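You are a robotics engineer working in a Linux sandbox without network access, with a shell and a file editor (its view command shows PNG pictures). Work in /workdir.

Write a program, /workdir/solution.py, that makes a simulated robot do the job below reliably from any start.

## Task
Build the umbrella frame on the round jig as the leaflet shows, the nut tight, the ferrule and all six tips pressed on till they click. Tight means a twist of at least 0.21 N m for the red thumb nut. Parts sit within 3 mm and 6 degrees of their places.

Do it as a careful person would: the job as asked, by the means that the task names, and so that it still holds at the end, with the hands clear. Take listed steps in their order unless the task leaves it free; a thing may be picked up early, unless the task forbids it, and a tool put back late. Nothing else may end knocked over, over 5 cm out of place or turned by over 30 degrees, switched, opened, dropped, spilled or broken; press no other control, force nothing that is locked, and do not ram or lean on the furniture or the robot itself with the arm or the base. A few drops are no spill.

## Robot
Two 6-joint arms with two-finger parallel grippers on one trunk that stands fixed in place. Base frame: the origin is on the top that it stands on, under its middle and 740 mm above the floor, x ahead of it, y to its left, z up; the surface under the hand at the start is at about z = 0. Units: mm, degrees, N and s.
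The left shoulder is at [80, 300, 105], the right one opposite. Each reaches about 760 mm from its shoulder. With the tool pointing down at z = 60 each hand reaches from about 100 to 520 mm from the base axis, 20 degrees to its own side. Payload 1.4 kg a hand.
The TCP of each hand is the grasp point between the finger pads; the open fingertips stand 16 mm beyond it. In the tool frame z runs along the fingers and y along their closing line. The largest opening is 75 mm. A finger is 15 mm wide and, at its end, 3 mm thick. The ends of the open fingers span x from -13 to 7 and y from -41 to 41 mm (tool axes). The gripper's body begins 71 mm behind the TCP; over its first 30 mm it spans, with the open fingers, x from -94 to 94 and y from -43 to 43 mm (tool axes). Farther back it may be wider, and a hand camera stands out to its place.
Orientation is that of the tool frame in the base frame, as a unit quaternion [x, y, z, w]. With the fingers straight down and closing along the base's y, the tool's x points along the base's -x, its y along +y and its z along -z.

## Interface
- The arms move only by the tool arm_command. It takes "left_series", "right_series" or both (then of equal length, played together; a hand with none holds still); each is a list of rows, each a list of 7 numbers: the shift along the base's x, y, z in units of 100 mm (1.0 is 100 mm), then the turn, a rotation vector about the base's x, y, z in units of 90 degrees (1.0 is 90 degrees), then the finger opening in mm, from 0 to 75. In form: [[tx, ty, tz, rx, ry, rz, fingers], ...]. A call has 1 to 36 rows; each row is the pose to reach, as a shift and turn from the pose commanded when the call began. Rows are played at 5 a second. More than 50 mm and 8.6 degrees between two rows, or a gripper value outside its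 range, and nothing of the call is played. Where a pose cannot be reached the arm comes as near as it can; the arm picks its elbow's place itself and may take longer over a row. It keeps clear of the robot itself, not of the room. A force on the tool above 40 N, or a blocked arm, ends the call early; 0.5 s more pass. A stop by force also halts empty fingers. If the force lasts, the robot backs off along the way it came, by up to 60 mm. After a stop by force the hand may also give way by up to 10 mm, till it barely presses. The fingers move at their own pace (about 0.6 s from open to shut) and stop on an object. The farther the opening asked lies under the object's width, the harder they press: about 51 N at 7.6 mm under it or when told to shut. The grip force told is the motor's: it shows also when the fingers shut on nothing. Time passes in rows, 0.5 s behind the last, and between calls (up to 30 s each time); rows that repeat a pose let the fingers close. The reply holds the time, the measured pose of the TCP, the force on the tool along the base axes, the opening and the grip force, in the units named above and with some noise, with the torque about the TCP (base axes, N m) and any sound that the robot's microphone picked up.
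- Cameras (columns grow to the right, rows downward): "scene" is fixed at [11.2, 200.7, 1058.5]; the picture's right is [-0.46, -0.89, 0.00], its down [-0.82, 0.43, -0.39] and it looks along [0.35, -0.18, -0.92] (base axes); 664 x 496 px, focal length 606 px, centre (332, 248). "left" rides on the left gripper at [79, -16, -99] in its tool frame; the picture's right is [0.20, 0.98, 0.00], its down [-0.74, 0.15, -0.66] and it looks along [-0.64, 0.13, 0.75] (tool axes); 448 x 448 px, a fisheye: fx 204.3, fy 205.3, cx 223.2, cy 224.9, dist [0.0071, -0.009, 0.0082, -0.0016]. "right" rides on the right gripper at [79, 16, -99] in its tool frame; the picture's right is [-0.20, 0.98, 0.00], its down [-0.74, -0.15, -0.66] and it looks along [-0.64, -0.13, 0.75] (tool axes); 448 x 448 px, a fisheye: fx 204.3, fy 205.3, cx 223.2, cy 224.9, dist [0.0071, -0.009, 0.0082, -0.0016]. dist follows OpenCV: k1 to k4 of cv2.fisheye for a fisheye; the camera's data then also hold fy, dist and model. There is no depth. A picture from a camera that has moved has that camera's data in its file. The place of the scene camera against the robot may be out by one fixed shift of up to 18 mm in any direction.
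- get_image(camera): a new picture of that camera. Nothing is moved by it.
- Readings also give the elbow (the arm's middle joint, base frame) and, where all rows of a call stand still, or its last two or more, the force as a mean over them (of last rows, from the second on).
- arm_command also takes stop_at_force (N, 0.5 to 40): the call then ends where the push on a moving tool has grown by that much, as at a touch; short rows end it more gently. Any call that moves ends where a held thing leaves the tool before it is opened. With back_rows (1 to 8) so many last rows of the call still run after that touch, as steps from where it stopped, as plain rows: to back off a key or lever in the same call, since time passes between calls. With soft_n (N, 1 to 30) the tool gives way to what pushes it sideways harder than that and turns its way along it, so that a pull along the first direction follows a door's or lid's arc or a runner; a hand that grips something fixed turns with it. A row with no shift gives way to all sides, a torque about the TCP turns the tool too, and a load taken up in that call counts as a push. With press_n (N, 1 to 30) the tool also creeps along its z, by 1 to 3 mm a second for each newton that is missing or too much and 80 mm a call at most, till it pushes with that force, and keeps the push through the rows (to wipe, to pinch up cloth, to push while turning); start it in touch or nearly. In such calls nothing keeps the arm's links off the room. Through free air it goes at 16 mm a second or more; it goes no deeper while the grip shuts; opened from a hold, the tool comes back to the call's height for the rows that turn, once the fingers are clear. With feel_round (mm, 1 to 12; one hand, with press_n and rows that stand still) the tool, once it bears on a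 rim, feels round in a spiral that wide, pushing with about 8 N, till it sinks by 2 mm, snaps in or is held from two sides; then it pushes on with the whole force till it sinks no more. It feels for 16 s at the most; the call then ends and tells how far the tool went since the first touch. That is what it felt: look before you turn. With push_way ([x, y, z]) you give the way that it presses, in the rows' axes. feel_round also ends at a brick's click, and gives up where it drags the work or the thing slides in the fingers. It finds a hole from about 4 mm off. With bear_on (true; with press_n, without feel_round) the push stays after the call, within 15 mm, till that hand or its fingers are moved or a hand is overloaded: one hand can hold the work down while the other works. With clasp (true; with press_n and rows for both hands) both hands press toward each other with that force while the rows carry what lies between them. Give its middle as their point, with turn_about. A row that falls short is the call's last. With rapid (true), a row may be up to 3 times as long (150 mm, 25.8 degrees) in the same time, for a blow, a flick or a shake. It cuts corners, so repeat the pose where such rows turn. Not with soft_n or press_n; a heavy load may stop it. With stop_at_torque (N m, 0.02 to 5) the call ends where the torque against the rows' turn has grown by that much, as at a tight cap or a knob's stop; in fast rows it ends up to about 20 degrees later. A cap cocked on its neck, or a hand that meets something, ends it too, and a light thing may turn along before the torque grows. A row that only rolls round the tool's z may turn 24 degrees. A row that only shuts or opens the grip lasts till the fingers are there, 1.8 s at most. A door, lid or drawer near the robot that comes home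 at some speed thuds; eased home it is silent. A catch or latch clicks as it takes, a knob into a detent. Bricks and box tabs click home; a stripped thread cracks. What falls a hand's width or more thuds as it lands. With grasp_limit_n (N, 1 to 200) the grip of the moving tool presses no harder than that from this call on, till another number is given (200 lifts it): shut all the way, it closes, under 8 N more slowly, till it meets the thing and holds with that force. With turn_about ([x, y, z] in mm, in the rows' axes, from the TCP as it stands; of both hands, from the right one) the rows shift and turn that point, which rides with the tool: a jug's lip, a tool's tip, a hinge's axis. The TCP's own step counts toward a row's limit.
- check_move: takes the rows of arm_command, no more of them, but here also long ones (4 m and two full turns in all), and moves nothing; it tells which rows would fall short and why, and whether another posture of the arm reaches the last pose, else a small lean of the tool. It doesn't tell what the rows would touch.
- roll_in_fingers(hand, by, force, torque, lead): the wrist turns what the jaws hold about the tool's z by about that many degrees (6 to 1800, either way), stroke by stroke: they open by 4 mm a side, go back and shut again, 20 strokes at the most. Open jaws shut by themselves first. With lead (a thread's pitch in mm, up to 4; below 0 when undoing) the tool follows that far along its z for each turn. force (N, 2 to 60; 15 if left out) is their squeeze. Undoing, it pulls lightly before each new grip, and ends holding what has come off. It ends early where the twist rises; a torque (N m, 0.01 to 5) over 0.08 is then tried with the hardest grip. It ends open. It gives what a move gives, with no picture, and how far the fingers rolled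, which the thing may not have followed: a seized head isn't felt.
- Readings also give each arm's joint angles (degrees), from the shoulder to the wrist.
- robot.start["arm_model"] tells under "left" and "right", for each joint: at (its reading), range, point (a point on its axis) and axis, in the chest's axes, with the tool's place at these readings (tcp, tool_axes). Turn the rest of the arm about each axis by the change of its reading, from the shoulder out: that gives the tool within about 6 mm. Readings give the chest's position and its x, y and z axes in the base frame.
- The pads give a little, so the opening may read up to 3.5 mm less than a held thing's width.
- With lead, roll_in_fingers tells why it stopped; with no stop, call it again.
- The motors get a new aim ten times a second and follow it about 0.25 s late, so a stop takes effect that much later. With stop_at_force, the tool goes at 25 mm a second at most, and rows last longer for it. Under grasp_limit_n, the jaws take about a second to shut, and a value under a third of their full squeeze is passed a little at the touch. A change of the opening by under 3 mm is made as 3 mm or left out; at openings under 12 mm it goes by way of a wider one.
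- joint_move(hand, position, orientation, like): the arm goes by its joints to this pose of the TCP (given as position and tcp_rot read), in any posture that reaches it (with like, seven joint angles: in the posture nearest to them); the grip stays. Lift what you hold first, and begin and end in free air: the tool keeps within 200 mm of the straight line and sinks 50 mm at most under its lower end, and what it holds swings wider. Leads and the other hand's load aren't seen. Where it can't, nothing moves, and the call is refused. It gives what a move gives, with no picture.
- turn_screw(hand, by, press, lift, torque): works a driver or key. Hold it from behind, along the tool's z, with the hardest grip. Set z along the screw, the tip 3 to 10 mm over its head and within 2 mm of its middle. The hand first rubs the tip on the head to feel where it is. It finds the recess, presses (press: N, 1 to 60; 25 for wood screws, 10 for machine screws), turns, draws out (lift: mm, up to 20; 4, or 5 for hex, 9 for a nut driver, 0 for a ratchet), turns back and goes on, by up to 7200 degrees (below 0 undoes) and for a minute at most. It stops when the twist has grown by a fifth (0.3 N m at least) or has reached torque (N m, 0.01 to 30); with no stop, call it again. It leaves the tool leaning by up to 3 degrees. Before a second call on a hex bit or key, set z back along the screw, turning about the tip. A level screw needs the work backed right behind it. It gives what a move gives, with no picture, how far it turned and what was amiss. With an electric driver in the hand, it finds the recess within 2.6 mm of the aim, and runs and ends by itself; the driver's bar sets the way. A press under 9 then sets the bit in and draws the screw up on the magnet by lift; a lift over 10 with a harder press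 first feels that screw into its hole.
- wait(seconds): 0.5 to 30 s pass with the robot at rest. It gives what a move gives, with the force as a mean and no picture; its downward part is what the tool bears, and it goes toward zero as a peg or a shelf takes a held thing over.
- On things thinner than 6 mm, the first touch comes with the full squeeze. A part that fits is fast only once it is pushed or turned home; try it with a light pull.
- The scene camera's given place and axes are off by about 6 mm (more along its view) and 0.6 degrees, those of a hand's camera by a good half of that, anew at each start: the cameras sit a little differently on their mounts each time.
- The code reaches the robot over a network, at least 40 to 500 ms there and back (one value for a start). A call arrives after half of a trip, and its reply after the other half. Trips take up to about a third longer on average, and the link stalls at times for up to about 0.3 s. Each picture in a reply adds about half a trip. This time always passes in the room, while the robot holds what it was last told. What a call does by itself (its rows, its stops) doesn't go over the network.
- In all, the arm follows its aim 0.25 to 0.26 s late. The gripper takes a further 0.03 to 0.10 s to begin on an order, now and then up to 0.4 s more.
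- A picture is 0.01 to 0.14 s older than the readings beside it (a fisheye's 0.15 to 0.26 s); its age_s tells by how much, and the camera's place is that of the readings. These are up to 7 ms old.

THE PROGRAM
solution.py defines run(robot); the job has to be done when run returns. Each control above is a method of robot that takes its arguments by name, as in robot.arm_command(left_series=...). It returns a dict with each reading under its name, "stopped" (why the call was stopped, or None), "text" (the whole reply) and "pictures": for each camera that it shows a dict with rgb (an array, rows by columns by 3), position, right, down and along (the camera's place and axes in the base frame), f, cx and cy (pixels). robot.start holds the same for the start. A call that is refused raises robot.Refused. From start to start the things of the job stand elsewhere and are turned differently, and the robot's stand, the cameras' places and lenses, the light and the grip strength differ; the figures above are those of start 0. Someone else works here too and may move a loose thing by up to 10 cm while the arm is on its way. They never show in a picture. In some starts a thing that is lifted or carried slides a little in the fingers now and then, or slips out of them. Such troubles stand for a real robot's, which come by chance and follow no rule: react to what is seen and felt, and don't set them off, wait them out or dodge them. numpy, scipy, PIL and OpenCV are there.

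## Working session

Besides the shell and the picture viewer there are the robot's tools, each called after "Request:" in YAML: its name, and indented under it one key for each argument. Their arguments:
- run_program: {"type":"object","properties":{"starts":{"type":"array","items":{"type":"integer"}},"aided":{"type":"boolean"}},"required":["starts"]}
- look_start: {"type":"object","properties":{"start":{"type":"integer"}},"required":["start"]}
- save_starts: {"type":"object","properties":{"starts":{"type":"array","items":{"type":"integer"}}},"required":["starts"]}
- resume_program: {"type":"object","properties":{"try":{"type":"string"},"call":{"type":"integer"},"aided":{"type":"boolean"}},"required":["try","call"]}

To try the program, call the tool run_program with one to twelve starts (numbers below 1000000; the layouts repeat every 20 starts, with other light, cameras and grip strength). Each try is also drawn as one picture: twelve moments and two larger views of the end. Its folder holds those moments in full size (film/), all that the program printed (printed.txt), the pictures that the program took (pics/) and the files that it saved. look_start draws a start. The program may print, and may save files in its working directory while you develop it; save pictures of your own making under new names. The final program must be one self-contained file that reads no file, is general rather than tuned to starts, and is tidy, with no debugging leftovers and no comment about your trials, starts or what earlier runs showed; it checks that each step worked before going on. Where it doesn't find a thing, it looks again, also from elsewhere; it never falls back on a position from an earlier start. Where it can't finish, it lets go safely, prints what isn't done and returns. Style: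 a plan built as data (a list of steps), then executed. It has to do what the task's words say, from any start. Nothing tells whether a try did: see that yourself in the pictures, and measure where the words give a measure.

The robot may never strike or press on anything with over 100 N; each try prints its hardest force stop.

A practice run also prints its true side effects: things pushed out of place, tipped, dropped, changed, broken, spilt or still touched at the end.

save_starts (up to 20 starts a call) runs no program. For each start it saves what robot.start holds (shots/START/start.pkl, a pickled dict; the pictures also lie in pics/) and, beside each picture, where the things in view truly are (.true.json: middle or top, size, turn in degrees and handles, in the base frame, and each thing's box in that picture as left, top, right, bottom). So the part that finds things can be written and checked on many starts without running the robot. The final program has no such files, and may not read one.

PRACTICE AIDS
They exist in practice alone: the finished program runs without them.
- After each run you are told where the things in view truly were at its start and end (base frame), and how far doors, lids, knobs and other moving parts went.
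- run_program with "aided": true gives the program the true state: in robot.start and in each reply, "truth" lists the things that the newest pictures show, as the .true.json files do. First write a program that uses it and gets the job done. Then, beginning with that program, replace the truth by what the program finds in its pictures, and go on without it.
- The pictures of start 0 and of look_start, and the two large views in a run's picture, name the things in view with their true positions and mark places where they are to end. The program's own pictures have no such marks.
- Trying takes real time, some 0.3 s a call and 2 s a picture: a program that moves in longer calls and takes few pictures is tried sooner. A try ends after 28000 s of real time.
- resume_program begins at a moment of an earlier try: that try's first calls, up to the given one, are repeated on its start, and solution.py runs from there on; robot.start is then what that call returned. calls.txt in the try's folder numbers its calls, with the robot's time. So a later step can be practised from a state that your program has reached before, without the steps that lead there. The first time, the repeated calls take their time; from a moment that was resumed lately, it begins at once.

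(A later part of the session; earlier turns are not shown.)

```bash
cd /workdir; cat p4_arm.py
```

```text
from p3_models import *


# ---------------------------------------------------------------- the arms' geometry

JOINT_RANGES = np.array([[-148, 173], [-88, 118], [20, 175], [-88, 88], [2, 178], [-118, 118]], float)
PARKED = np.array([-15, -15, 85, 80, 90, 0.0])
DETOUR = np.array([0.45, 1.4, 1.5, 1.4, 0.8, 0.9])
UPPER_ARM, FOREARM = 264.0, np.hypot(245, 60)
TOOL_IN_WRIST = shift(-44, 0, -166.3) @ spin(Y, 180)


def links(side, q):
    """The frames of the six joints and of the tool; side is 1 for the right arm, -1 for the left."""
    q = np.moveaxis(q, -1, 0)
    steps = [shift(60, -300 * side, 105) @ spin(Z, side * q[0]), shift(20) @ spin(Y, q[1]),
             shift(z=UPPER_ARM) @ spin(Y, q[2] - 90), shift(245, 0, 60) @ spin(Y, q[3] - 90),
             shift(z=-74) @ spin(X, side * (90 - q[4])), spin(Z, -side * q[5]), TOOL_IN_WRIST]
    return list(itertools.accumulate(steps, np.matmul))


def forward(side, q):
    return links(side, q)[-1]


def backward(side, T):
    """Joint angles for tool poses; NaN out of reach."""
    wrist = T @ inverse(TOOL_IN_WRIST)
    d = wrist[..., :3, 3] - [60, -300 * side, 105]
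    azimuth = heading(d)
    M = spin(Z, -azimuth) @ wrist
    lean = np.degrees(np.arcsin(np.clip(-M[..., 1, 2], -1, 1)))
    pitch = np.arctan2(M[..., 0, 2], M[..., 2, 2])
    roll = heading((spin(X, -lean) @ spin(Y, -np.degrees(pitch)) @ M)[..., 0])
    out, up = length(d[..., :2]) - 20 + 74 * np.sin(pitch), d[..., 2] + 74 * np.cos(pitch)
    span = np.hypot(out, up)
    with np.errstate(invalid="ignore"):
        upper = np.arctan2(out, up) - np.arccos((UPPER_ARM ** 2 + span ** 2 - FOREARM ** 2) / (2 * UPPER_ARM * span))
    fore = np.arctan2(60, 245) - np.arctan2(up - UPPER_ARM * np.cos(upper), out - UPPER_ARM * np.sin(upper))
    return np.stack([side * azimuth, np.degrees(upper), wrap(np.degrees(fore - upper) + 90),
                     wrap(np.degrees(pitch - fore) + 90), 90 - side * lean, -side * roll], -1)


def slack(q):
    """Degrees to the nearest joint's end."""
    return np.nan_to_num(np.minimum(q - JOINT_RANGES[:, 0], JOINT_RANGES[:, 1] - q).min(-1), nan=-99)


def error_terms(side, q):
    """What the true joint angles differ from their readings by: offsets, sag and play under the hand's weight."""
    frames = links(side, q)
    weight = frames[-1] @ [-40, 0, -95, 1]
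    lever = np.stack([(np.cross((weight - frame[..., 3])[..., :3], -Z) * (frame[..., :3, :3] @ axis)).sum(-1)
                      for frame, axis in zip(frames, (Z, Y, Y, Y, -side * X, -side * Z))], -1)[..., None]
    one = np.broadcast_to(np.eye(6), q.shape + (6,))
    return np.concatenate([one, (one * lever / 200)[..., 1:5], (one * np.tanh(lever / 5))[..., 3:]], -1)


ERROR_GUESS = np.array([0, 0, 0, 0, 0, 0, 0.2, 0.3, 0.4, 0.4, 0.2, 0.2, 0.2])
ERROR_SPREAD = np.array([1, 1, 1.5, 2.5, 2.5, 2.5, 0.3, 0.3, 0.4, 0.4, 0.15, 0.15, 0.15])
TRUNK_GUESS, TRUNK_SPREAD = np.array([0, -0.9]), np.array([0.4, 0.7])


def trunk_pose(tilts):
    """The trunk's lean about the chest."""
    return shift(z=105) @ spin(X, tilts[0]) @ spin(Y, tilts[1]) @ shift(z=-105)


LIMBS = {1: Shape().rod((0, 0, 0), (0, 0, 300), 46), 2: Shape().rod((-30, 0, 50), (280, 0, 50), 42),
         6: Shape().rod((-44, 0, -85), (-44, 0, -200), 36)}


def pose_spread(mm, degrees):
    return np.repeat([mm, degrees], 3).astype(float)


# ---------------------------------------------------------------- one arm

class Arm:
    """One arm. Poses and joint angles are the true ones, as far as the calibration tells them."""

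    def __init__(self, cell, name):
        self.cell, self.name, self.side = cell, name, 1 if name == "right" else -1
        self.errors = ERROR_GUESS.copy()
        self.mount = self.seen_mount = inverse(self.read_pose()) @ camera_pose(cell.readings["pictures"][name])
        self.opening, self.load = 75.0, None
        self.hand, self.onward = None, np.ones(6)
        self.restart()
        self.sense()

    def links(self, q):
        return [self.cell.trunk @ T for T in links(self.side, q)]

    def forward(self, q):
        return self.cell.trunk @ forward(self.side, q)

    def backward(self, T):
        return backward(self.side, inverse(self.cell.trunk) @ T)

    def reading(self, key):
        return self.cell.readings[f"{self.name}_{key}"]

    def read_pose(self):
        return pose(self.reading("position"), Rotation.from_quat(self.reading("tcp_rot")).as_matrix())

    def read_joints(self):
        q = backward(self.side, self.read_pose())
        return q if slack(q) > 0 else np.delete(self.reading("joint angles"), 2)

    def true_joints(self, q):
        return q + error_terms(self.side, q) @ self.errors

    def joints(self):
        return self.true_joints(self.read_joints())

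    @property
    def width(self):
        return float(np.clip(self.reading("grip_width"), 0, 75))

    @property
    def shoulder(self):
        return np.array([60, -300 * self.side, 105.0])

    def restart(self):
        """Takes the pose that the arm has as the one that it aims at."""
        self.commanded, self.goal = self.read_pose(), self.joints()

    def sense(self):
        """Renews the hand's frame from the readings."""
        self.hand = Body(hand_shape(round(self.width)), self.forward(self.joints()))
        if self.load:
            self.load.parent = self.hand

    def aim(self):
        return self.forward(self.goal)

    def play(self, path, **options):
        """Plays joint rows. Returns why the arm did not go all the way, or None."""
        for first in range(0, len(path), 36):
            q = path[first:first + 36]
            poses = forward(self.side, q - error_terms(self.side, q) @ self.errors)
            rows = np.c_[(poses - self.commanded)[:, :3, 3] / 100, turn_vector(poses @ inverse(self.commanded)) / 90,
                         np.full(len(q), self.opening)]
            reply = self.cell.call("arm_command", **{f"{self.name}_series": rows.tolist()}, **options)
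            self.commanded, self.goal = poses[-1], q[-1]
            self.sense()
            short = next((str(v) for k, v in reply.items() if k.startswith(self.name) and "out of reach" in k), None)
            if reply["stopped"] or short or "press_n" in options:
                self.restart()
            if reply["stopped"] or short:
                return reply["stopped"] or short
        return None

    def rows_through(self, stations, mm=35.0, degrees=7.5):
        """Rows along straight lines in joint space from the present goal, each row short enough."""
        rows, q = [], self.goal
        for station in stations:
            fine = q + (station - q) * np.linspace(0, 1, 41)[:, None]
            T = self.forward(fine)
            steps = motion(inverse(T[:-1]) @ T[1:])
            cost = np.r_[0, np.cumsum(np.maximum.reduce([length(steps[:, :3]) / mm, length(steps[:, 3:]) / degrees,
                                                         abs(np.diff(fine, axis=0)).max(1) / 10]) + 1e-9)]
            shares = np.interp(np.linspace(0, cost[-1], int(cost[-1]) + 2)[1:], cost, np.linspace(0, 1, 41))
            rows.append(q + (station - q) * shares[:, None])
            q = station
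        return np.concatenate(rows)

    def rows_along(self, poses, mm=15.0, degrees=7.5):
        """Rows along straight lines of the tool from the present goal."""
        rows, T = [], self.aim()
        for target in poses:
            step = motion(inverse(T) @ target)
            count = int(max(length(step[:3]) / mm, length(step[3:]) / degrees)) + 1
            rows.append(self.backward(blend(T, target, np.arange(1, count + 1) / count)))
            T = target
        rows = np.concatenate(rows)
        if slack(rows).min() < -3:
            raise Setback(f"the {self.name} arm cannot reach along its way")
        return rows

    def move(self, rows):
        """A move through free air."""
        trouble = self.play(np.r_[rows, rows[-1:]])
        if trouble:
            raise Setback(f"the {self.name} arm was stopped: {trouble}")

    def glide(self, *poses, mm=15.0):
        self.move(self.rows_along(poses, mm))

    def approach(self, T, way):
        """Comes to a pose in free air from the side that `way` points to. Each joint arrives turning as
        it will go on to, so friction holds it back by the same angle each time, and that lag is allowed for."""
        line = self.backward(pose(np.linspace(9, 0, 5)[:, None] * way) @ T)
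        q = line[-1]
        if slack(line).min() < 0:
            raise Setback(f"the {self.name} arm cannot reach along its way")
        advance = (T - self.forward(q + np.eye(6)))[:, :3, 3] @ way
        self.onward = np.sign(q - line[2] + 0.04 * advance + 0.12 * self.onward)
        first = np.where(self.onward * (q - line[0]) < DETOUR, q - self.onward * DETOUR, line[0])
        self.move(np.r_[self.rows_along([self.forward(first)]), [first], line[1:]])
        self.restart()

    def travel(self, q):
        """Goes to these joint angles by a clear way."""
        self.move(self.rows_through(self.cell.route(self, q)))

    def grip(self, opening, **options):
        self.opening = float(np.clip(opening, 0, 75))
        self.play(np.repeat([self.goal], 3, 0), **options)

    def picture(self):
        data = self.cell.call("get_image", camera=self.name)["pictures"][self.name]
        self.sense()
        picture = Picture(data, self.mount, self.hand)
        picture.arm, picture.joints, picture.tints = self, self.read_joints(), None
        other = self.cell.other(self)
        picture.robot = [self.hand, other.hand, self.cell.stand, *self.limbs(), *other.limbs()]
        return picture

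    def limbs(self):
        frames = self.links(self.joints())
        return [Body(shape, frames[k]) for k, shape in LIMBS.items()]

    def balls(self, frames, opening, load):
        """Centres and radii of balls that fill the hand, what it holds and the arm."""
        hand = hand_balls(self.side, round(opening))
        hand = hand if load is None else np.r_[hand, load]
        parts = [(frames[6], hand), (frames[4], np.array([(0, 0, 0, 36), (40, 0, 0, 36), (0, 0, 74, 40.0)])),
                 (frames[2], np.array([(x, 0, 50, 42.0) for x in range(0, 240, 45)])),
                 (frames[1], np.array([(0, 0, z, 46.0) for z in range(60, 300, 50)]))]
        return (np.concatenate([place(T, balls[:, :3]) for T, balls in parts], 1),
                np.concatenate([balls[:, 3] for _, balls in parts]), len(hand))


# ---------------------------------------------------------------- the robot among its things

class Cell:
    """The robot and what is known of the things around it."""

    ROOMY = 20.0

    def __init__(self, robot):
        self.robot, self.readings = robot, robot.start
        self.sounds, self.trunk = [], trunk_pose(TRUNK_GUESS)
        self.left, self.right = self.arms = Arm(self, "left"), Arm(self, "right")
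        stand = Shape().tube(56, 0, 60).tube(50, 60, 115).rod((0, 0, 110), (-250, 0, 700), 30)
        reserve = Shape()
        for arm in self.arms:
            foot = pose(arm.shoulder * [1, 1, 0])
            stand.join(Shape().solid(corners((-55, 55), (-115, 115), (0, 7))).tube(50, 0, 140), foot)
            reserve.join(Shape().tube(75, 0, 140), foot)
        self.stand, self.reserve = Body(stand, np.eye(4)), Body(reserve, np.eye(4))
        self.bodies, self.pictures, self.unseen, self.jig = [], [], [], None

    def call(self, control, **arguments):
        try:
            reply = getattr(self.robot, control)(**arguments)
        except self.robot.Refused as refusal:
            raise Setback(f"{control} was refused: {refusal}") from refusal
        if "left_position" in reply:
            self.readings = reply
        self.sounds += [str(value) for key, value in reply.items() if "sound" in key]
        return reply

    def other(self, arm):
        return self.left if arm is self.right else self.right

    def loose(self, kind):
        return [body for body in self.bodies if isinstance(body, Part) and body.kind is kind and not body.parent]

    def gaps(self, arm, q, opening, load=None, bodies=None):
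        """For each row of joint angles, the least gaps to anything else: that of the fingers with their
        `load` (balls in the tool frame), and that of the rest of the arm. With `bodies`, it is for a later
        scene: those bodies, and the other arm parked."""
        frames = arm.links(q)
        centres, radii, in_hand = arm.balls(frames, opening, load)
        gaps = centres[..., 2] - radii
        points, sizes = centres.reshape(-1, 3), np.tile(radii, len(q))
        low, high = points.min(0) - 70, points.max(0) + 70
        for body in [self.stand, self.reserve, *self.unseen, *(self.bodies if bodies is None else bodies)]:
            T = body.world()
            box = place(T, corners(*zip(*body.shape.bounds)))
            if (box.max(0) > low).all() and (box.min(0) < high).all():
                near = np.flatnonzero(points[:, 2] - sizes < box[:, 2].max() + self.ROOMY)
                near = near[abs(points[near, 0] - box[:, 0].mean()) - sizes[near] < np.ptp(box[:, 0]) / 2 + self.ROOMY]
                if body in (self.stand, self.reserve):
                    near = near[near % len(radii) < len(radii) - 5]
                gap = body.shape.distance(place(inverse(T), points[near]), sizes[near], self.ROOMY)
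                gaps.flat[near] = np.minimum(gaps.flat[near], gap)
        big = np.flatnonzero(radii > 12.5)
        other = self.other(arm)
        others, other_radii, _ = other.balls(other.links((other.goal if bodies is None else PARKED)[None]), 75, None)
        keep = (other_radii > 12.5) | (np.arange(len(other_radii)) % 7 == 0)
        keep &= (abs(others[0] - (low + high) / 2) < (high - low) / 2 + 70).all(1)
        to_other = length(centres[:, big, None] - others[0, keep]) - radii[big, None] - other_radii[keep] - 25
        hand = big[big < in_hand]
        to_self = length(centres[:, hand, None] - centres[:, None, -11:-1]) - radii[hand, None] - radii[-11:-1]
        to_self[:, :3, 3:6] = self.ROOMY
        rest = np.minimum.reduce([gaps[:, big].min(1), to_other.min((1, 2), initial=99), to_self.min((1, 2))])
        return np.minimum([np.delete(gaps, big, 1).min(1), rest], self.ROOMY)

    def clearance(self, arm, q, opening, load=None):
        return self.gaps(arm, q, opening, load).min(0)

    def route(self, arm, goal):
        """Joint stations of a clear way to the goal."""
        start = arm.goal
        load = place_balls(arm.load.pose, arm.load.kind.balls) if arm.load else None
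        ends = self.clearance(arm, np.array([start, goal]), arm.opening, load)
        lifts = [np.array([0, -a, -b, c, 0, 0.0]) for a, b, c in
                 [(0, 0, 0), (10, 0, 0), (20, 0, 0), (35, 0, 0), (10, 20, 0), (25, -15, 0), (50, -10, 0)]]
        ways = [[start + a, goal + b, goal] for a in lifts for b in lifts]
        ways.sort(key=lambda way: length(np.diff([start, *way], axis=0)).sum())
        random = np.random.default_rng(0)
        for _ in range(150):
            a, b, c = random.choice(lifts[:5], 3)
            via = start + (goal - start) * random.uniform(size=6) + 1.5 * c + random.normal(size=6) * 15
            ways.append([start + a, via, goal + b, goal])
        best = (-np.inf, None)
        for way in ways:
            way = [q for before, q in zip([start, *way], way) if abs(q - before).max() > 1e-6] or [goal]
            if slack(np.array(way)).min() < min(2, slack(goal)):
                continue
            q = arm.rows_through(way, 12, 4)
            gone = np.cumsum(length(np.diff(arm.forward(np.r_[[start], q])[:, :3, 3], axis=0)))
            need = np.minimum(np.minimum(ends[0] + 0.15 * gone, ends[1] + 0.15 * (gone[-1] - gone)) - 1.5, 17)
            spare = (self.clearance(arm, q, arm.opening, load) - need).min()
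            if spare >= 0:
                return way
            best = max(best, (spare, way), key=lambda entry: entry[0])
        if best[0] < -6:
            raise Setback(f"no clear way for the {arm.name} arm")
        return best[1]


def place_balls(T, balls):
    return np.c_[place(T, balls[:, :3]), balls[:, 3]]
```

```bash
cd /workdir; cat p3_models.py; cat p6_plan.py
```

```text
from p2_fit import *


# ---------------------------------------------------------------- the things of the job

def jig_shape():
    post = Shape().lathe([(0, 9.3), (4.85, 9.3), (4.85, 99.5), (0, 99.5)], spacing=6)
    post.edges = post.edges[:0]
    face = np.array([(-13, 99.5), (13, 99.5), (13, 112.6), (10.9, 112.6), (7.7, 105), (-7.7, 105), (-10.9, 112.6),
                     (-13, 112.6)])
    for s in (1, -1):
        post.outline(np.c_[np.full(8, 4.9 * s), face * [s, 1]], s * X, [5, 2, 0, 2, 5, 2, 0, 2])
        post.line((-4.9, 13 * s, 112.6), (4.9, 13 * s, 112.6), Z, s * Y, 3)
        post.line((-4.9, 13 * s, 99.5), (4.9, 13 * s, 99.5), -Z, s * Y, 3)
        post.solid([(x, y * s, z) for x in (-4.9, 4.9) for y, z in [(13, 105), *face[2:5]]])
    post.solid(corners((-4.9, 4.9), (-13, 13), (99.5, 105)))
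    jig = Shape().tube(117.8, 0, 9.3, spacing=4.5).tube(23.6, 9.3, 13.2, spacing=4)
    jig.prism(polygon(6, 34.1, 13.2), 27, 6, 6, ends=(1,)).outline(polygon(6, 12, 40.2)[::-1], Z, 2)
    for k in range(6):
        jig.join(post, spin(Z, 60 * k) @ shift(100))
    return jig


def leaflet_shape():
    lean = shift(z=4) @ spin(Y, 30)
    face = place(lean, [(0, 211, 340), (0, 211, 0), (0, -211, 0), (0, -211, 340)])
    sheet = Shape().outline(face, lean[:3, :3] @ -X, (20, 40, 20), closed=False)
    return sheet.solid(np.r_[face, corners((0, 175), (-211, 211), (0,))])


def rib_rack_shape():
    rack = Shape().prism(rectangle(-115, 115, 60, 0), 6, (30, 15), 1)
    for y in (-42, 42):
        rack.prism(rectangle(-115, 115, 4, 6) + y * Y, 10, (20, 1), 1, ends=(1,))
    return rack


def tip_rack_shape():
    return Shape().prism(rectangle(-30, 229, 30, 0), 10, (35, 10), 1).tube(14, 10, 28)


def shaft_shape():
    shaft = Shape().prism(polygon(6, 12, 0), 25, 2, 8, ends=(-1,)).tube(11, 25, 31, spacing=2)
    shaft.prism(polygon(6, 12, 31), 68, 2, 16, ends=(1,))
    return shaft.lathe([(0, 99), (3.85, 99), (3.85, 139.3), (3, 140.2), (0, 140.2)], 2)


def crown_shape():
    side = [(26, -15), (26, -3.4), (21, -3.4), (21, -6.4), (15.2, -6.4), (15.2, 6.4), (21, 6.4), (21, 3.4), (26, 3.4)]
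    top = place(spin(Z, np.arange(0, 360, 60)), np.c_[side, np.full(9, 16)]).reshape(-1, 3)
    crown = Shape().outline(top, Z, (4, 2, 1, 2, 4, 2, 1, 2, 4)).outline(polygon(6, 12.1, 16)[::-1], Z, 2)
    return crown.prism(polygon(6, 52, 0), 16, 8, 4, ends=(-1,))


def rib_shape():
    side = np.array([(0, -6, -4), (4.8, -6, -4), (4.8, -3, -4), (120, -3, -4)])
    rib = Shape().prism(np.r_[side, side[::-1] * [1, -1, 1]], 8, (2, 1, 24, 2, 24, 1, 2, 5), 3)
    rib.solids = []
    rib.solid(corners((0, 4.8), (-6, 6), (-4, 4))).solid(corners((4.8, 120), (-3, 3), (-4, 4)))
    return rib.join(Shape().lathe([(0, 120), (2, 120), (2, 132), (1.3, 133), (0, 133)], 1.5), spin(Y, 90))


class Kind:
    """A sort of part. `fold` is its symmetry about z (0 if round), `holds` are the points where it may be
    gripped, `width` is its width there and `rest` its usual pose on a level top."""

    def __init__(self, name, shape, colour, fold, holds=(), width=0.0, rest=np.eye(4), bore=0.0):
        self.name, self.shape, self.colour, self.fold, self.rest, self.bore = name, shape, colour, fold, rest, bore
        self.holds, self.width = holds, width
        self.turns = spin(X, [0, 180]) if fold == 1 else spin(Z, np.arange(0, 360, 360 / (fold or 24)))
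        points = np.r_[shape.points, shape.edges[:, 0]]
        points = points[np.unique((points / 7).round(), axis=0, return_index=True)[1]]
        self.balls = np.c_[points, np.ones(len(points))]


def ring(name, colour, radius, height, bore):
    return Kind(name, Shape().tube(radius, 0, height, bore, 2), colour, 0, [0.6 * height * Z], 2 * radius, bore=bore)


RUNNER_PROFILE = [(7.2, 0), (17, 0), (17, 5), (12.4, 5), (12.4, 24), (19, 24), (19, 32), (7.2, 32)]
FERRULE_PROFILE = [(4.4, 0), (7.9, 0), (7.5, 11), (6.55, 23), (4, 27.6), (0, 27.6)]
TIP_PROFILE = [(2.5, 0), (6, 0), (6, 20.5), (5.3, 23), (3.6, 25.1), (1, 26), (0, 26)]

SHAFT = Kind("shaft", shaft_shape(), "steel", 6, [70 * Z, 85 * Z], 12)
RUNNER = Kind("runner", Shape().lathe(RUNNER_PROFILE, 2), "black", 0, [28 * Z], 38)
SPACER = ring("spacer", "cream", 10.5, 20, 7.2)
CROWN = Kind("crown", crown_shape(), "white", 6, [9 * Z], 52)
RIB = Kind("rib", rib_shape(), "black", 1, [32 * X, 48 * X, 64 * X], 6, shift(-66.5, 0, 4))
COVER = ring("cover", "black", 25, 8, 4.4)
WASHER = ring("washer", "blue", 16, 8, 4.4)
NUT = ring("nut", "red", 13.7, 13, 4.2)
FERRULE = Kind("ferrule", Shape().lathe(FERRULE_PROFILE, 1.5), "black", 0, [13 * Z], 15,
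               shift(z=7.4) @ spin(Y, 92.5) @ shift(z=-13))
TIP = Kind("tip", Shape().lathe(TIP_PROFILE, 1.5), "yellow", 0, [14 * Z], 12, shift(z=6) @ spin(Y, 90) @ shift(z=-13))
RIB_RACK = Kind("rib rack", rib_rack_shape(), "wood", 2)
TIP_RACK = Kind("tip rack", tip_rack_shape(), "wood", 1, rest=shift(-99.5))


class Part(Body):
    def __init__(self, kind, pose, parent=None):
        super().__init__(kind.shape, pose, parent)
        self.kind = kind

    def axis(self):
        return self.world()[:3, 0 if self.kind is RIB else 2]

    def upright(self):
        return abs(self.axis()[2]) > 0.8

    def heights(self):
        z = place(self.world(), self.shape.points)[:, 2]
        return z.min(), z.max()


# ---------------------------------------------------------------- the hand, in the tool frame

FINGER_THICKNESS = np.array([(16, 2.6), (15, 2.8), (8, 4.15), (0, 5.5), (-8, 7.2), (-20, 10.8), (-35, 17.5),
                             (-50, 23.8), (-71, 24)])
FINGER_BACK = np.array([(16, -6, 0), (14, -7, 0.1), (7, -13.6, 0.2), (0, -19.5, 0.2), (-8, -27, 0.8),
                        (-18, -35.8, 1.4), (-30, -46.5, 2.1), (-55, -88, 3), (-71, -92, 3)])


def finger_edges(opening, s):
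    """A finger's outer front, back and inner front edges."""
    return (np.array([(6, s * (opening / 2 + y), z) for z, y in FINGER_THICKNESS]),
            np.array([(x, s * (opening / 2 + y), z) for z, x, y in FINGER_BACK]),
            np.array([(6, s * opening / 2, z) for z, _ in FINGER_THICKNESS]))


@functools.lru_cache(None)
def hand_shape(opening):
    hand = Shape().solid(corners((-94, 7), (-50, 50), (-85, -69)))
    for s, part in itertools.product((1, -1), (slice(0, 4), slice(3, 6), slice(5, 7), slice(6, 9))):
        hand.solid(np.concatenate([edge[part] for edge in finger_edges(opening, s)]))
    return hand


def finger_outlines(opening):
    outlines = Shape()
    for s in (1, -1):
        front, back, inner = finger_edges(opening, s)
        for a, b in zip(front[1:7], front[2:8]):
            outlines.line(a, b, X, s * Y, 5)
        for a, b in zip(back[1:6], back[2:7]):
            outlines.line(a, b, -s * Y, -X, 4)
        outlines.line(inner[0], front[0], X, Z, 2)
    return outlines


@functools.lru_cache(None)
def hand_balls(side, opening):
    """Balls (x, y, z, radius) that fill the hand."""
    balls = [(-44, 0, z, 33) for z in (-105, -135, -165)]
    balls += [(x, y, -78, 14) for x in np.linspace(-86, -1, 5) for y in np.linspace(-42, 42, 5)]
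    balls += [(79, 16 * side, -104, 23), (50, 11 * side, -116, 13), (25, 6 * side, -122, 13), (0, 0, -128, 13)]
    for z, count in (14.6, 4), (10.5, 4), (5.5, 4), (0, 4), (-7, 4), (-15, 4), (-24, 4), (-35, 4), (-48, 4), (-62, 5):
        r = np.interp(-z, -FINGER_THICKNESS[:, 0], FINGER_THICKNESS[:, 1]) / 2
        back = np.interp(-z, -FINGER_BACK[:, 0], FINGER_BACK[:, 1])
        balls += [(x, s * (opening / 2 + r), z, r) for x in np.linspace(back + r, 6 - r, count) for s in (1, -1)]
    return np.array(balls, float)
from p5_see import *


# ---------------------------------------------------------------- choosing grips

PAD = grid((-6, 2), (6.1, 16.1), 0.5).reshape(-1, 3)[:, [0, 2, 1]]
SPARE_OPENING, REGRIP_COST = 12.0, 5.0


def pinch(tilt, depth):
    """The tool's pose about a point that it grips, tilted, with its fingers reaching `depth` below that point."""
    T = spin(Y, 180 - tilt)
    level = place(T, np.concatenate(finger_edges(0, 1)))[:, 2].min() + depth
    pad = place(T, PAD)
    return shift(-pad[np.argsort(abs(pad[:, 2] - level))[:20], 0].mean(), 0, -level) @ T


def grips(part):
    """Poses of the tool on the part as it rests now, in the part's frame, and what each costs."""
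    T, poses, costs = part.world(), [], []
    yaws = [heading(T[:, 0]) + 90] if part.upright() else heading(part.axis()) + np.array([0, 180])
    for rank, point in enumerate(place(T, part.kind.holds)):
        for yaw, tilt in itertools.product(yaws, np.arange(-42, 73, 6)):
            depth = min(point[2] - part.heights()[0] - 1.5, 7)
            poses.append(inverse(T) @ pose(point) @ spin(Z, yaw) @ pinch(tilt, depth))
            costs.append((tilt / 35) ** 2 + 0.3 * rank)
    return np.array(poses), np.array(costs)


class Berth:
    """Where a part is taken from or brought to: its pose, the turns that leave it the same there,
    and the straight way that leads out."""

    def __init__(self, kind, pose, turns, way):
        self.kind, self.pose, self.turns, self.way = kind, pose, turns, way

    @classmethod
    def on_top(cls, part):
        rise = 30 + max(0, part.heights()[1] - place(part.world(), part.kind.holds)[:, 2].min())
        return cls(part.kind, part.world(), part.kind.turns if part.upright() else np.eye(4)[None], rise * Z)

    def postures(self, arm, tools):
        """The joint angles along the way for each of the tool's poses, and what they cost."""
        shares = np.linspace(3 / length(self.way), 1, 2 + int(length(self.way) / 28))
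        q = arm.backward(pose(shares[:, None] * self.way)[:, None] @ tools)
        room = slack(q).min(0)
        cost = (np.maximum(22 - room, 0) / 10) ** 2 + (length(tools[:, :3, 3] - arm.shoulder) / 500) ** 2
        cost += (q[0, :, 5] / 110) ** 2 + ((q[0, :, 4] - 90) / 70) ** 2
        return q, np.where((room > 4) & (abs(np.diff(q, axis=0)).max((0, 2)) < 30), cost, np.inf)

    def crowding(self, cell, arm, q, bodies):
        """What it costs that the open hand comes near to things in these postures."""
        gaps = cell.gaps(arm, q.reshape(-1, 6), self.kind.width + SPARE_OPENING, bodies=[*bodies, Part(self.kind, self.pose)])
        fingers, rest = gaps.reshape(2, len(q), -1).min(1)
        return np.where((fingers > 2) & (rest > 5), (np.maximum(14 - rest, 0) / 6) ** 2, np.inf)

    def costs(self, cell, arm, holds, bodies):
        """For each hold, the cost of the best turn and that turn. It is infinite where none is clear and in reach."""
        q, cost = self.postures(arm, combine(self.pose, self.turns, holds))
        pending = np.isfinite(cost)
        while True:
            turn = cost.reshape(len(self.turns), -1).argmin(0)
            best = turn * len(holds) + np.arange(len(holds))
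            index = best[pending[best]]
            if not len(index):
                return cost[best], self.turns[turn]
            cost[index] += self.crowding(cell, arm, q[:, index], bodies)
            pending[index] = False


Carry = collections.namedtuple("Carry", "cost arm hold take_turn put_turn berth")


def offers(cell, berth, holds, bodies, among=None):
    """The costs and turns at a berth, by arm and hold; `among` tells which of these are worth trying."""
    costs, turns = np.full((2, len(holds)), np.inf), np.zeros((2, len(holds), 4, 4))
    for i, arm in enumerate(cell.arms):
        index = np.arange(len(holds)) if among is None else np.flatnonzero(among[i])
        if len(index):
            costs[i, index], turns[i, index] = berth.costs(cell, arm, holds[index], bodies)
    return costs, turns


def free_places(cell, part):
    """Poses in which the part could rest on the table as it does now, the handiest first."""
    spots = grid((120, -320), (500, 321), 35).reshape(-1, 3)
    spots = spots[length(spots - cell.jig.pose[:3, 3]) > 165 + part.radius]
    for body in cell.stand, *cell.bodies:
        if body is not part:
            local = place(inverse(body.world()), spots + 5 * Z)
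            spots = spots[body.shape.distance(local, np.zeros(len(spots)), 200) > part.radius + 22]
    centred = shift(*-part.middle()[:2], -part.heights()[0]) @ part.world()
    for spot in spots[np.argsort(length(spots - (260, 0, 0)))][:36]:
        for yaw in [0] if part.upright() else range(0, 360, 30):
            yield pose(spot) @ spin(Z, yaw) @ centred


def plan_carry(cell, part, berth, stages=True, direct=True):
    """The best way to bring the part to the berth; or, if it needs a new grip, to a place on the table."""
    holds, hold_costs = grips(part)
    bodies = [body for body in cell.bodies if body is not part]
    take, take_turns = offers(cell, Berth.on_top(part), holds, bodies)
    put, put_turns = offers(cell, berth, holds, bodies)

    def carry(costs, turns, goal, further=0.0):
        i = np.unravel_index((take + hold_costs + costs).argmin(), take.shape)
        return Carry(take[i] + hold_costs[i[1]] + costs[i] + further, cell.arms[i[0]], holds[i[1]], take_turns[i], turns[i], goal)

    carries = [carry(put, put_turns, berth, 0 if direct else np.inf)]
    if stages and carries[0].cost > REGRIP_COST + 4 and np.isfinite(put).any() and np.isfinite(take).any():
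        for T in free_places(cell, part):
            stage = Berth.on_top(Part(part.kind, T))
            costs, turns = offers(cell, stage, holds, bodies, np.isfinite(take) | np.isfinite(put))
            carries.append(carry(costs, turns, stage, REGRIP_COST + (costs + hold_costs + put).min()))
            if sum(np.isfinite(entry.cost) for entry in carries) >= 25:
                break
    return min(carries, key=lambda entry: entry.cost)
```

```bash
cd /workdir; cat p1_geo.py; cat p2_fit.py
```

```text
import collections
import copy
import functools
import itertools

import cv2
import numpy as np
from scipy.optimize import least_squares
from scipy.spatial import ConvexHull
from scipy.spatial.transform import Rotation

X, Y, Z = np.eye(3)


class Setback(Exception):
    """Something did not go as planned; the step may be tried again."""


# ---------------------------------------------------------------- poses (mm, degrees, 4 x 4 matrices)

def length(v):
    return np.linalg.norm(v, axis=-1)


def unit(v):
    v = np.asarray(v, float)
    return v / np.maximum(length(v), 1e-12)[..., None]


def wrap(angle, period=360.0):
    return (angle + period / 2) % period - period / 2


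def heading(v):
    return np.degrees(np.arctan2(v[..., 1], v[..., 0]))


def angle_between(a, b):
    return np.degrees(np.arccos(np.clip((unit(a) * unit(b)).sum(-1), -1, 1)))


def pose(position=(0, 0, 0), rotation=np.eye(3)):
    position = np.asarray(position, float)
    T = np.zeros(max(position.shape[:-1], rotation.shape[:-2]) + (4, 4))
    T[..., :3, :3], T[..., :3, 3], T[..., 3, 3] = rotation, position, 1
    return T


def shift(x=0.0, y=0.0, z=0.0):
    return pose(np.stack(np.broadcast_arrays(x, y, z), -1))


def spin(axis, degrees):
    """Turns about X, Y or Z."""
    k, a = int(axis.argmax()), np.radians(degrees)
    i, j = (k + 1) % 3, (k + 2) % 3
    T = np.zeros(np.shape(a) + (4, 4))
    T[..., k, k] = T[..., 3, 3] = 1
    T[..., i, i] = T[..., j, j] = np.cos(a)
    T[..., j, i], T[..., i, j] = np.sin(a), -np.sin(a)
    return T


def nudge(x):
    """The motion by three shifts and a rotation vector."""
    return pose(x[:3], cv2.Rodrigues(np.radians(np.asarray(x[3:], float)))[0])


def turn_vector(T):
    return Rotation.from_matrix(T[..., :3, :3]).as_rotvec(degrees=True)


def motion(T):
    """The six numbers that `nudge` makes T from."""
    return np.concatenate([T[..., :3, 3], turn_vector(T)], -1)


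def inverse(T):
    R = np.swapaxes(T[..., :3, :3], -1, -2)
    return pose(-(R @ T[..., :3, 3:])[..., 0], R)


def place(T, points):
    points = np.asarray(points, float)
    origin = T[:3, 3] if T.ndim == 2 else T[..., None, :3, 3]
    return points @ np.swapaxes(T[..., :3, :3], -1, -2) + origin


def blend(a, b, shares):
    """Poses on the straight way from a to b."""
    step = motion(inverse(a) @ b)
    return np.array([a @ nudge(step * share) for share in shares])


def combine(*factors):
    """All products of one pose from each list."""
    return functools.reduce(lambda a, b: (a.reshape(-1, 1, 4, 4) @ b.reshape(-1, 4, 4)).reshape(-1, 4, 4), factors)


class Frame:
    """A pose, in the base frame or in a parent frame."""

    def __init__(self, pose, parent=None):
        self.pose, self.parent = pose, parent

    def chain(self):
        return [self] + (self.parent.chain() if self.parent else [])

    def world(self, changes=()):
        T = self.pose @ changes[self] if self in changes else self.pose
        return self.parent.world(changes) @ T if self.parent else T

    def hang(self, parent):
        """Gives the frame another parent without moving it."""
        T = self.world()
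        self.pose, self.parent = inverse(parent.world()) @ T if parent else T, parent


# ---------------------------------------------------------------- pictures

def camera_pose(data):
    u, _, v = np.linalg.svd(np.array([data["right"], data["down"], data["along"]], float).T)
    return pose(data["position"], u @ v)


class Picture(Frame):
    """A picture with its lens; `hand` is the hand that carried the camera, as it stood then."""

    def __init__(self, data, pose, hand=None):
        super().__init__(pose, hand)
        self.rgb = np.asarray(data["rgb"])
        self.focal = np.array([data["f"], data.get("fy", data["f"])], float)
        self.centre = np.array([data["cx"], data["cy"]], float)
        self.dist = data.get("dist")

    def copy(self, pose, parent):
        twin = copy.copy(self)
        twin.pose, twin.parent = pose, parent
        return twin

    def _bend(self, angle):
        a, k = angle * angle, self.dist
        return 1 + a * (k[0] + a * (k[1] + a * (k[2] + a * k[3])))

    def pixels(self, points):
        """Pixels of points in the camera's frame."""
        if self.dist is None:
            return points[..., :2] / np.maximum(points[..., 2:], 1e-3) * self.focal + self.centre
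        r = np.hypot(points[..., 0], points[..., 1]) + 1e-9
        angle = np.minimum(np.arctan2(r, points[..., 2]), 1.5)
        return points[..., :2] * (angle * self._bend(angle) / r)[..., None] * self.focal + self.centre

    def project(self, points):
        return self.pixels(place(inverse(self.world()), points))

    def inside(self, pixels, border=3.0):
        rows, columns = self.rgb.shape[:2]
        if self.dist is not None:
            return length(pixels - [columns / 2, rows / 2]) < columns / 2 - 2 - border
        return (abs(pixels - [columns / 2, rows / 2]) < [columns / 2 - border, rows / 2 - border]).all(-1)

    def read(self, pixels, how=cv2.INTER_LINEAR):
        pixels = np.asarray(pixels, np.float32)
        return cv2.remap(self.rgb.astype(np.float32), pixels[..., 0], pixels[..., 1], how,
                         borderMode=cv2.BORDER_REPLICATE)


# ---------------------------------------------------------------- shapes

def polygon(sides, across, z):
    """Corners of a regular polygon, `across` wide over its flats, with a flat facing along x."""
    a = (np.arange(sides) + 0.5) * 2 * np.pi / sides
    r = across / 2 / np.cos(np.pi / sides)
    return np.c_[r * np.cos(a), r * np.sin(a), np.full(sides, float(z))]


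def corners(xs, ys, zs):
    return np.array(list(itertools.product(xs, ys, zs)), float)


def rectangle(x0, x1, half_width, z):
    return np.array([(x0, -half_width, z), (x1, -half_width, z), (x1, half_width, z), (x0, half_width, z)], float)


class Shape:
    """A rigid body: samples of its sharp edges, the round sides that make its outline,
    and the convex solids that hide and obstruct other things."""

    def __init__(self):
        self.edges = np.zeros((0, 4, 3))
        self.sides = []
        self.solids = []
        self.points = np.zeros((0, 3))

    def _add(self, point, tangent, normal_a, normal_b):
        rows = np.stack(np.broadcast_arrays(point, tangent, normal_a, normal_b), 1)
        self.edges = np.concatenate([self.edges, rows])
        return self

    def line(self, a, b, normal_a, normal_b, count):
        """A straight edge between two faces."""
        a, b = np.asarray(a, float), np.asarray(b, float)
        along = ((np.arange(count) + 1) / (count + 1))[:, None]
        return self._add(a + (b - a) * along, unit(b - a), unit(normal_a), unit(normal_b))

    def outline(self, points, up, counts, closed=True):
        """The edges of a flat face; the corners run anticlockwise about `up`, round a hole clockwise."""
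        ends = list(zip(points, np.roll(points, -1, 0)))[:None if closed else -1]
        for (a, b), count in zip(ends, np.resize(counts, len(ends))):
            self.line(a, b, up, np.cross(b - a, up), count)
        return self

    def solid(self, points):
        points = np.asarray(points, float)
        planes = ConvexHull(points).equations
        planes = planes[np.unique(planes.round(4), axis=0, return_index=True)[1]]
        middle = (points.max(0) + points.min(0)) / 2
        self.solids.append((planes, middle, length(points - middle).max()))
        self.points = np.concatenate([self.points, points])
        return self

    def rod(self, a, b, radius):
        across = np.linalg.svd(np.subtract([b], a))[2][1:]
        ring = polygon(8, 2 * radius, 0)[:, :2] @ across
        return self.solid(np.r_[ring + a, ring + b])

    def prism(self, base, height, counts, upright=2, ends=(-1, 1)):
        top = base + height * Z
        if 1 in ends:
            self.outline(top, Z, counts)
        if -1 in ends:
            self.outline(np.roll(base[::-1], 1, 0), -Z, np.resize(counts, len(base))[::-1])
        for before, here, after in zip(np.roll(base, 1, 0), base, np.roll(base, -1, 0)):
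            self.line(here, here + height * Z, np.cross(here - before, Z), np.cross(after - here, Z), upright)
        return self.solid(np.r_[base, top])

    def lathe(self, profile, spacing=3.0):
        """A round body. The (radius, z) corners run outward along the bottom, up and in again."""
        profile = np.asarray(profile, float)
        run = unit(np.roll(profile, -1, 0) - profile)
        normals = np.c_[run[:, 1], -run[:, 0]]
        for i, ((r0, z0), (r1, z1)) in enumerate(zip(profile, np.roll(profile, -1, 0))):
            before, after = normals[i - 1], normals[i]
            if r0 > 0 and run[i - 1] @ after > 0:
                count = 4 * max(3, int(1.57 * r0 / spacing + 0.37))
                out = polygon(count, 2 * np.cos(np.pi / count), 0)
                self._add(r0 * out + z0 * Z, np.cross(Z, out), before[0] * out + before[1] * Z,
                          after[0] * out + after[1] * Z)
            if z1 > z0:
                self.sides.append((np.eye(4), r0, z0, r1, z1, max(1, int((z1 - z0) / spacing + 0.37))))
                sides = 12 if r0 < 10 else 20 if r0 < 40 else 48
                across = 2 * np.cos(np.pi / sides)
                self.solid(np.r_[polygon(sides, r0 * across, z0), polygon(sides, r1 * across, z1)])
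        return self

    def tube(self, radius, z0, z1, bore=0.0, spacing=3.0):
        return self.lathe([(bore, z0), (radius, z0), (radius, z1), (bore, z1)], spacing)

    def join(self, other, T=np.eye(4)):
        R = T[:3, :3]
        edges = other.edges @ R.T
        edges[:, 0] += T[:3, 3]
        self.edges = np.concatenate([self.edges, edges])
        self.points = np.concatenate([self.points, place(T, other.points)])
        self.sides += [(T @ frame, *rest) for frame, *rest in other.sides]
        for planes, middle, radius in other.solids:
            normals = planes[:, :3] @ R.T
            self.solids.append((np.c_[normals, planes[:, 3] - normals @ T[:3, 3]], place(T, middle), radius))
        return self

    def bounds(self):
        points = self.points if self.solids else self.edges[:, 0]
        return points.min(0), points.max(0)

    def corners(self):
        """The corner points of each solid."""
        return [self.points[(self.points @ planes[:, :3].T + planes[:, 3]).max(1) < 0.01] for planes, *_ in self.solids]

    def bevelled(self):
        """The solids with further planes that touch their edges, for truer distances."""
        ways = np.array([unit(way) for way in itertools.product((-1, 0, 1), repeat=3) if 1 <= way.count(0) <= 2])
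        return [(np.r_[planes, np.c_[ways, -(points @ ways.T).max(0)]], middle, radius)
                for (planes, middle, radius), points in zip(self.solids, self.corners)]

    def samples(self, eye):
        """Edge points, their tangents, their outward normals (zero off the outline) and whether
        they show to an eye that is given in the shape's frame."""
        point, tangent, a, b = self.edges.transpose(1, 0, 2)
        view = unit(eye - point)
        fa, fb = (a * view).sum(1), (b * view).sum(1)
        on_outline = np.minimum(fa, fb) < 0.02
        shows = (np.maximum(fa, fb) > 0.1) & (on_outline | ((a * b).sum(1) < 0.6))
        out = [(point, tangent, (a + b) * on_outline[:, None], shows)]
        for frame, r0, z0, r1, z1, count in self.sides:
            e = (eye - frame[:3, 3]) @ frame[:3, :3]
            slope = (r1 - r0) / (z1 - z0)
            cosine = (r0 + slope * (e[2] - z0)) / (np.hypot(e[0], e[1]) + 1e-9)
            s = np.tile((np.arange(count) + 0.5) / count, 2)[:, None]
            a = np.arctan2(e[1], e[0]) + np.repeat([-1, 1], count) * np.arccos(min(max(cosine, -1), 1))
            radial = np.stack([np.cos(a), np.sin(a), 0 * a], 1) @ frame[:3, :3].T
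            points = frame[:3, 3] + radial * (r0 + (r1 - r0) * s) + (z0 + (z1 - z0) * s) * frame[:3, 2]
            out.append((points, radial * slope + frame[:3, 2], radial, np.full(2 * count, abs(cosine) < 0.9)))
        return [np.concatenate(column) for column in zip(*out)]

    def hides(self, eye, points, grow=-0.25):
        """Which points lie behind one of the solids, all in the shape's frame."""
        hidden = np.zeros(len(points), bool)
        reach = length(points - eye)
        rays = (points - eye) / reach[:, None]
        for planes, middle, radius in self.solids:
            along = rays @ (middle - eye)
            near = np.flatnonzero((((middle - eye) ** 2).sum() - along ** 2 < (radius + 2 * abs(grow)) ** 2)
                                  & (along - radius < reach) & ~hidden)
            if len(near):
                start = planes[:, :3] @ eye + planes[:, 3] - grow
                rate = rays[near] @ planes[:, :3].T
                crossing = -start / np.where(abs(rate) < 1e-9, 1e-9, rate)
                enter = np.where(rate < 0, crossing, 0).max(1)
                leave = np.where(rate >= 0, crossing, np.inf).min(1)
                hidden[near] = enter < np.minimum(leave, reach[near] - 0.3)
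        return hidden

    def distance(self, points, radii, limit):
        """How far balls in the shape's frame are from its solids, up to `limit`."""
        gaps = np.full(len(points), float(limit))
        low, high = self.bounds
        index = np.flatnonzero(np.maximum(low - points, points - high).max(1) < radii + limit)
        points, radii = points[index], radii[index]
        for planes, middle, radius in self.bevelled if len(index) else ():
            near = ((points - middle) ** 2).sum(1) < (radii + radius + limit) ** 2
            gap = (points[near] @ planes[:, :3].T + planes[:, 3]).max(1) - radii[near]
            gaps[index[near]] = np.minimum(gaps[index[near]], gap)
        return gaps


class Body(Frame):
    """A shape at a pose."""

    def __init__(self, shape, pose, parent=None):
        super().__init__(pose, parent)
        self.shape = shape

    def middle(self):
        return place(self.world(), np.mean(self.shape.bounds, 0))

    @property
    def radius(self):
        return length(np.subtract(*self.shape.bounds)) / 2

    def hides(self, eye, points, grow=1.0):
        back = inverse(self.world())
        return self.shape.hides(place(back, eye), place(back, points), grow)
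from p1_geo import *


# ---------------------------------------------------------------- fitting shapes to pictures

class Sight:
    """The edges of one body in one picture; `blockers` are the bodies that may hide it."""

    STEP = 0.5

    def __init__(self, picture, body, blockers=(), weight=1.0):
        self.picture, self.body, self.weight = picture, body, weight
        eye = picture.world()[:3, 3]
        line = body.middle() - eye
        self.blockers = []
        for blocker in blockers:
            off = blocker.middle() - eye
            share = np.clip(off @ line / (line @ line), 0, 1)
            if blocker is not body and length(off - share * line) < blocker.radius + body.radius + 5:
                self.blockers.append(blocker)
        self.frames = set(picture.chain()) ^ set(body.chain())

    def locate(self, changes):
        return inverse(self.picture.world(changes)) @ self.body.world(changes)

    def select(self, changes):
        """Picks the edge samples that should show, with their pixels and the directions across them."""
        T, picture, shape = self.locate(changes), self.picture, self.body.shape
        eye = inverse(T)[:3, 3]
        points, tangents, outward, shows = shape.samples(eye)
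        index = np.flatnonzero(shows & picture.inside(picture.pixels(place(T, points))))
        index = index[~shape.hides(eye, points[index])]
        for blocker in self.blockers:
            to_blocker = inverse(blocker.world(changes)) @ self.body.world(changes)
            index = index[~blocker.shape.hides(place(to_blocker, eye), place(to_blocker, points[index]), 0.6)]
        self.index, self.points = index, points[index]
        self.pixels = picture.pixels(place(T, self.points))
        run = picture.pixels(place(T, self.points + 0.1 * tangents[index])) - self.pixels
        away = picture.pixels(place(T, self.points + 0.1 * outward[index])) - self.pixels
        self.normals = unit(run[:, ::-1] * [1, -1])
        self.normals[(away * self.normals).sum(1) < 0] *= -1
        self.on_outline = outward[index].any(1)
        return len(index)

    def search(self, changes, reach):
        """Finds the three likeliest edges across each sample, within `reach` pixels."""
        if not self.select(changes):
            self.found = self.strength = np.zeros((0, 3))
            return
        steps = np.arange(-reach - 1.5, reach + 1.6, self.STEP)
        line = self.pixels[:, None] + steps[:, None] * self.normals[:, None]
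        beside = self.normals[:, None, ::-1] * [1, -1]
        strips = self.picture.read(np.concatenate([line - beside, line, line + beside]), cv2.INTER_CUBIC)
        profile = strips.reshape(3, *line.shape[:2], 3).mean(0)
        slope = (profile[:, 4:] + profile[:, 3:-1] - profile[:, 1:-3] - profile[:, :-4]) / 3
        level = profile[:, 2:-2].mean(2)
        slope = np.sqrt((slope ** 2).sum(2) + 3 * ((slope - slope.mean(2, keepdims=True)) ** 2).sum(2))
        before, here, after = slope[:, :-2], slope[:, 1:-1], slope[:, 2:]
        strength = np.where((here >= before) & (here > after), here / (level[:, 1:-1] + 40), 0)
        offset = steps[3:-3] + self.STEP * 0.5 * (before - after) / np.minimum(before - 2 * here + after, -1e-6)
        best = np.argsort(-strength, 1)[:, :3]
        self.found = np.take_along_axis(offset, best, 1)
        strength = np.take_along_axis(strength, best, 1)
        self.strength = np.clip((strength - 0.035) / 0.1, 0, 1) * np.sqrt(strength / (strength[:, :1] + 1e-9))

    def offsets(self, changes):
        moved = self.picture.pixels(place(self.locate(changes), self.points)) - self.pixels
        return (moved * self.normals).sum(1)

    def misses(self, offsets, scale):
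        """Distance of each sample from its likeliest edge, and the trust in that edge."""
        miss = offsets[:, None] - self.found
        trust = self.strength / (1 + (miss / scale) ** 2) ** 2
        best = trust.argmax(1)[:, None]
        self.miss = np.take_along_axis(miss, best, 1)[:, 0]
        self.trust = np.take_along_axis(trust, best, 1)[:, 0]
        return self.miss, self.trust * self.weight

    @property
    def match(self):
        """The share of the expected edges that were found in place; the outline counts most."""
        weights = np.where(self.on_outline, 1.0, 0.3)
        return float(weights[self.trust > 0.12].sum() / max(weights.sum(), 8))


def fit(sights, free, reaches=(6, 3, 2), noise=1.0):
    """Moves the frames in `free`, each known within six spreads or a covariance, till the sights'
    edges lie on those of the pictures. Returns the frames' new covariances."""
    frames = list(free)
    blocks = [slice(6 * i, 6 * i + 6) for i in range(len(frames))]
    prior = np.zeros((6 * len(frames),) * 2)
    for frame, block in zip(frames, blocks):
        spread = np.asarray(free[frame], float)
        prior[block, block] = np.linalg.inv(spread) if spread.ndim == 2 else np.diag(np.maximum(spread, 1e-3) ** -2)
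    x = np.zeros(len(prior))
    changes = {frame: np.eye(4) for frame in frames}
    for reach in reaches:
        slopes, x0 = [], x
        for sight in sights:
            sight.search(changes, reach)
            slopes.append(np.zeros((len(sight.points), len(x))))
            for frame, block in zip(frames, blocks):
                for k in range(6) if frame in sight.frames else ():
                    changed = {**changes, frame: nudge(x[block] + 0.01 * np.eye(6)[k])}
                    slopes[-1][:, block.start + k] = sight.offsets(changed) / 0.01
        for scale in np.geomspace(reach * 0.7, max(reach * 0.25, 0.7), 5):
            hessian, gradient = prior, prior @ x
            for sight, slope in zip(sights, slopes):
                miss, trust = sight.misses(slope @ (x - x0), scale)
                weighted = slope.T * trust / max(noise, scale) ** 2
                hessian, gradient = hessian + weighted @ slope, gradient + weighted @ miss
            x = x - np.linalg.solve(hessian, gradient)
        changes = {frame: nudge(x[block]) for frame, block in zip(frames, blocks)}
    for sight in sights:
        sight.misses(sight.offsets(changes), 0.8)
    for frame in frames:
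        frame.pose = frame.pose @ changes[frame]
    covariance = np.linalg.inv(hessian)
    return {frame: covariance[block, block] for frame, block in zip(frames, blocks)}
```

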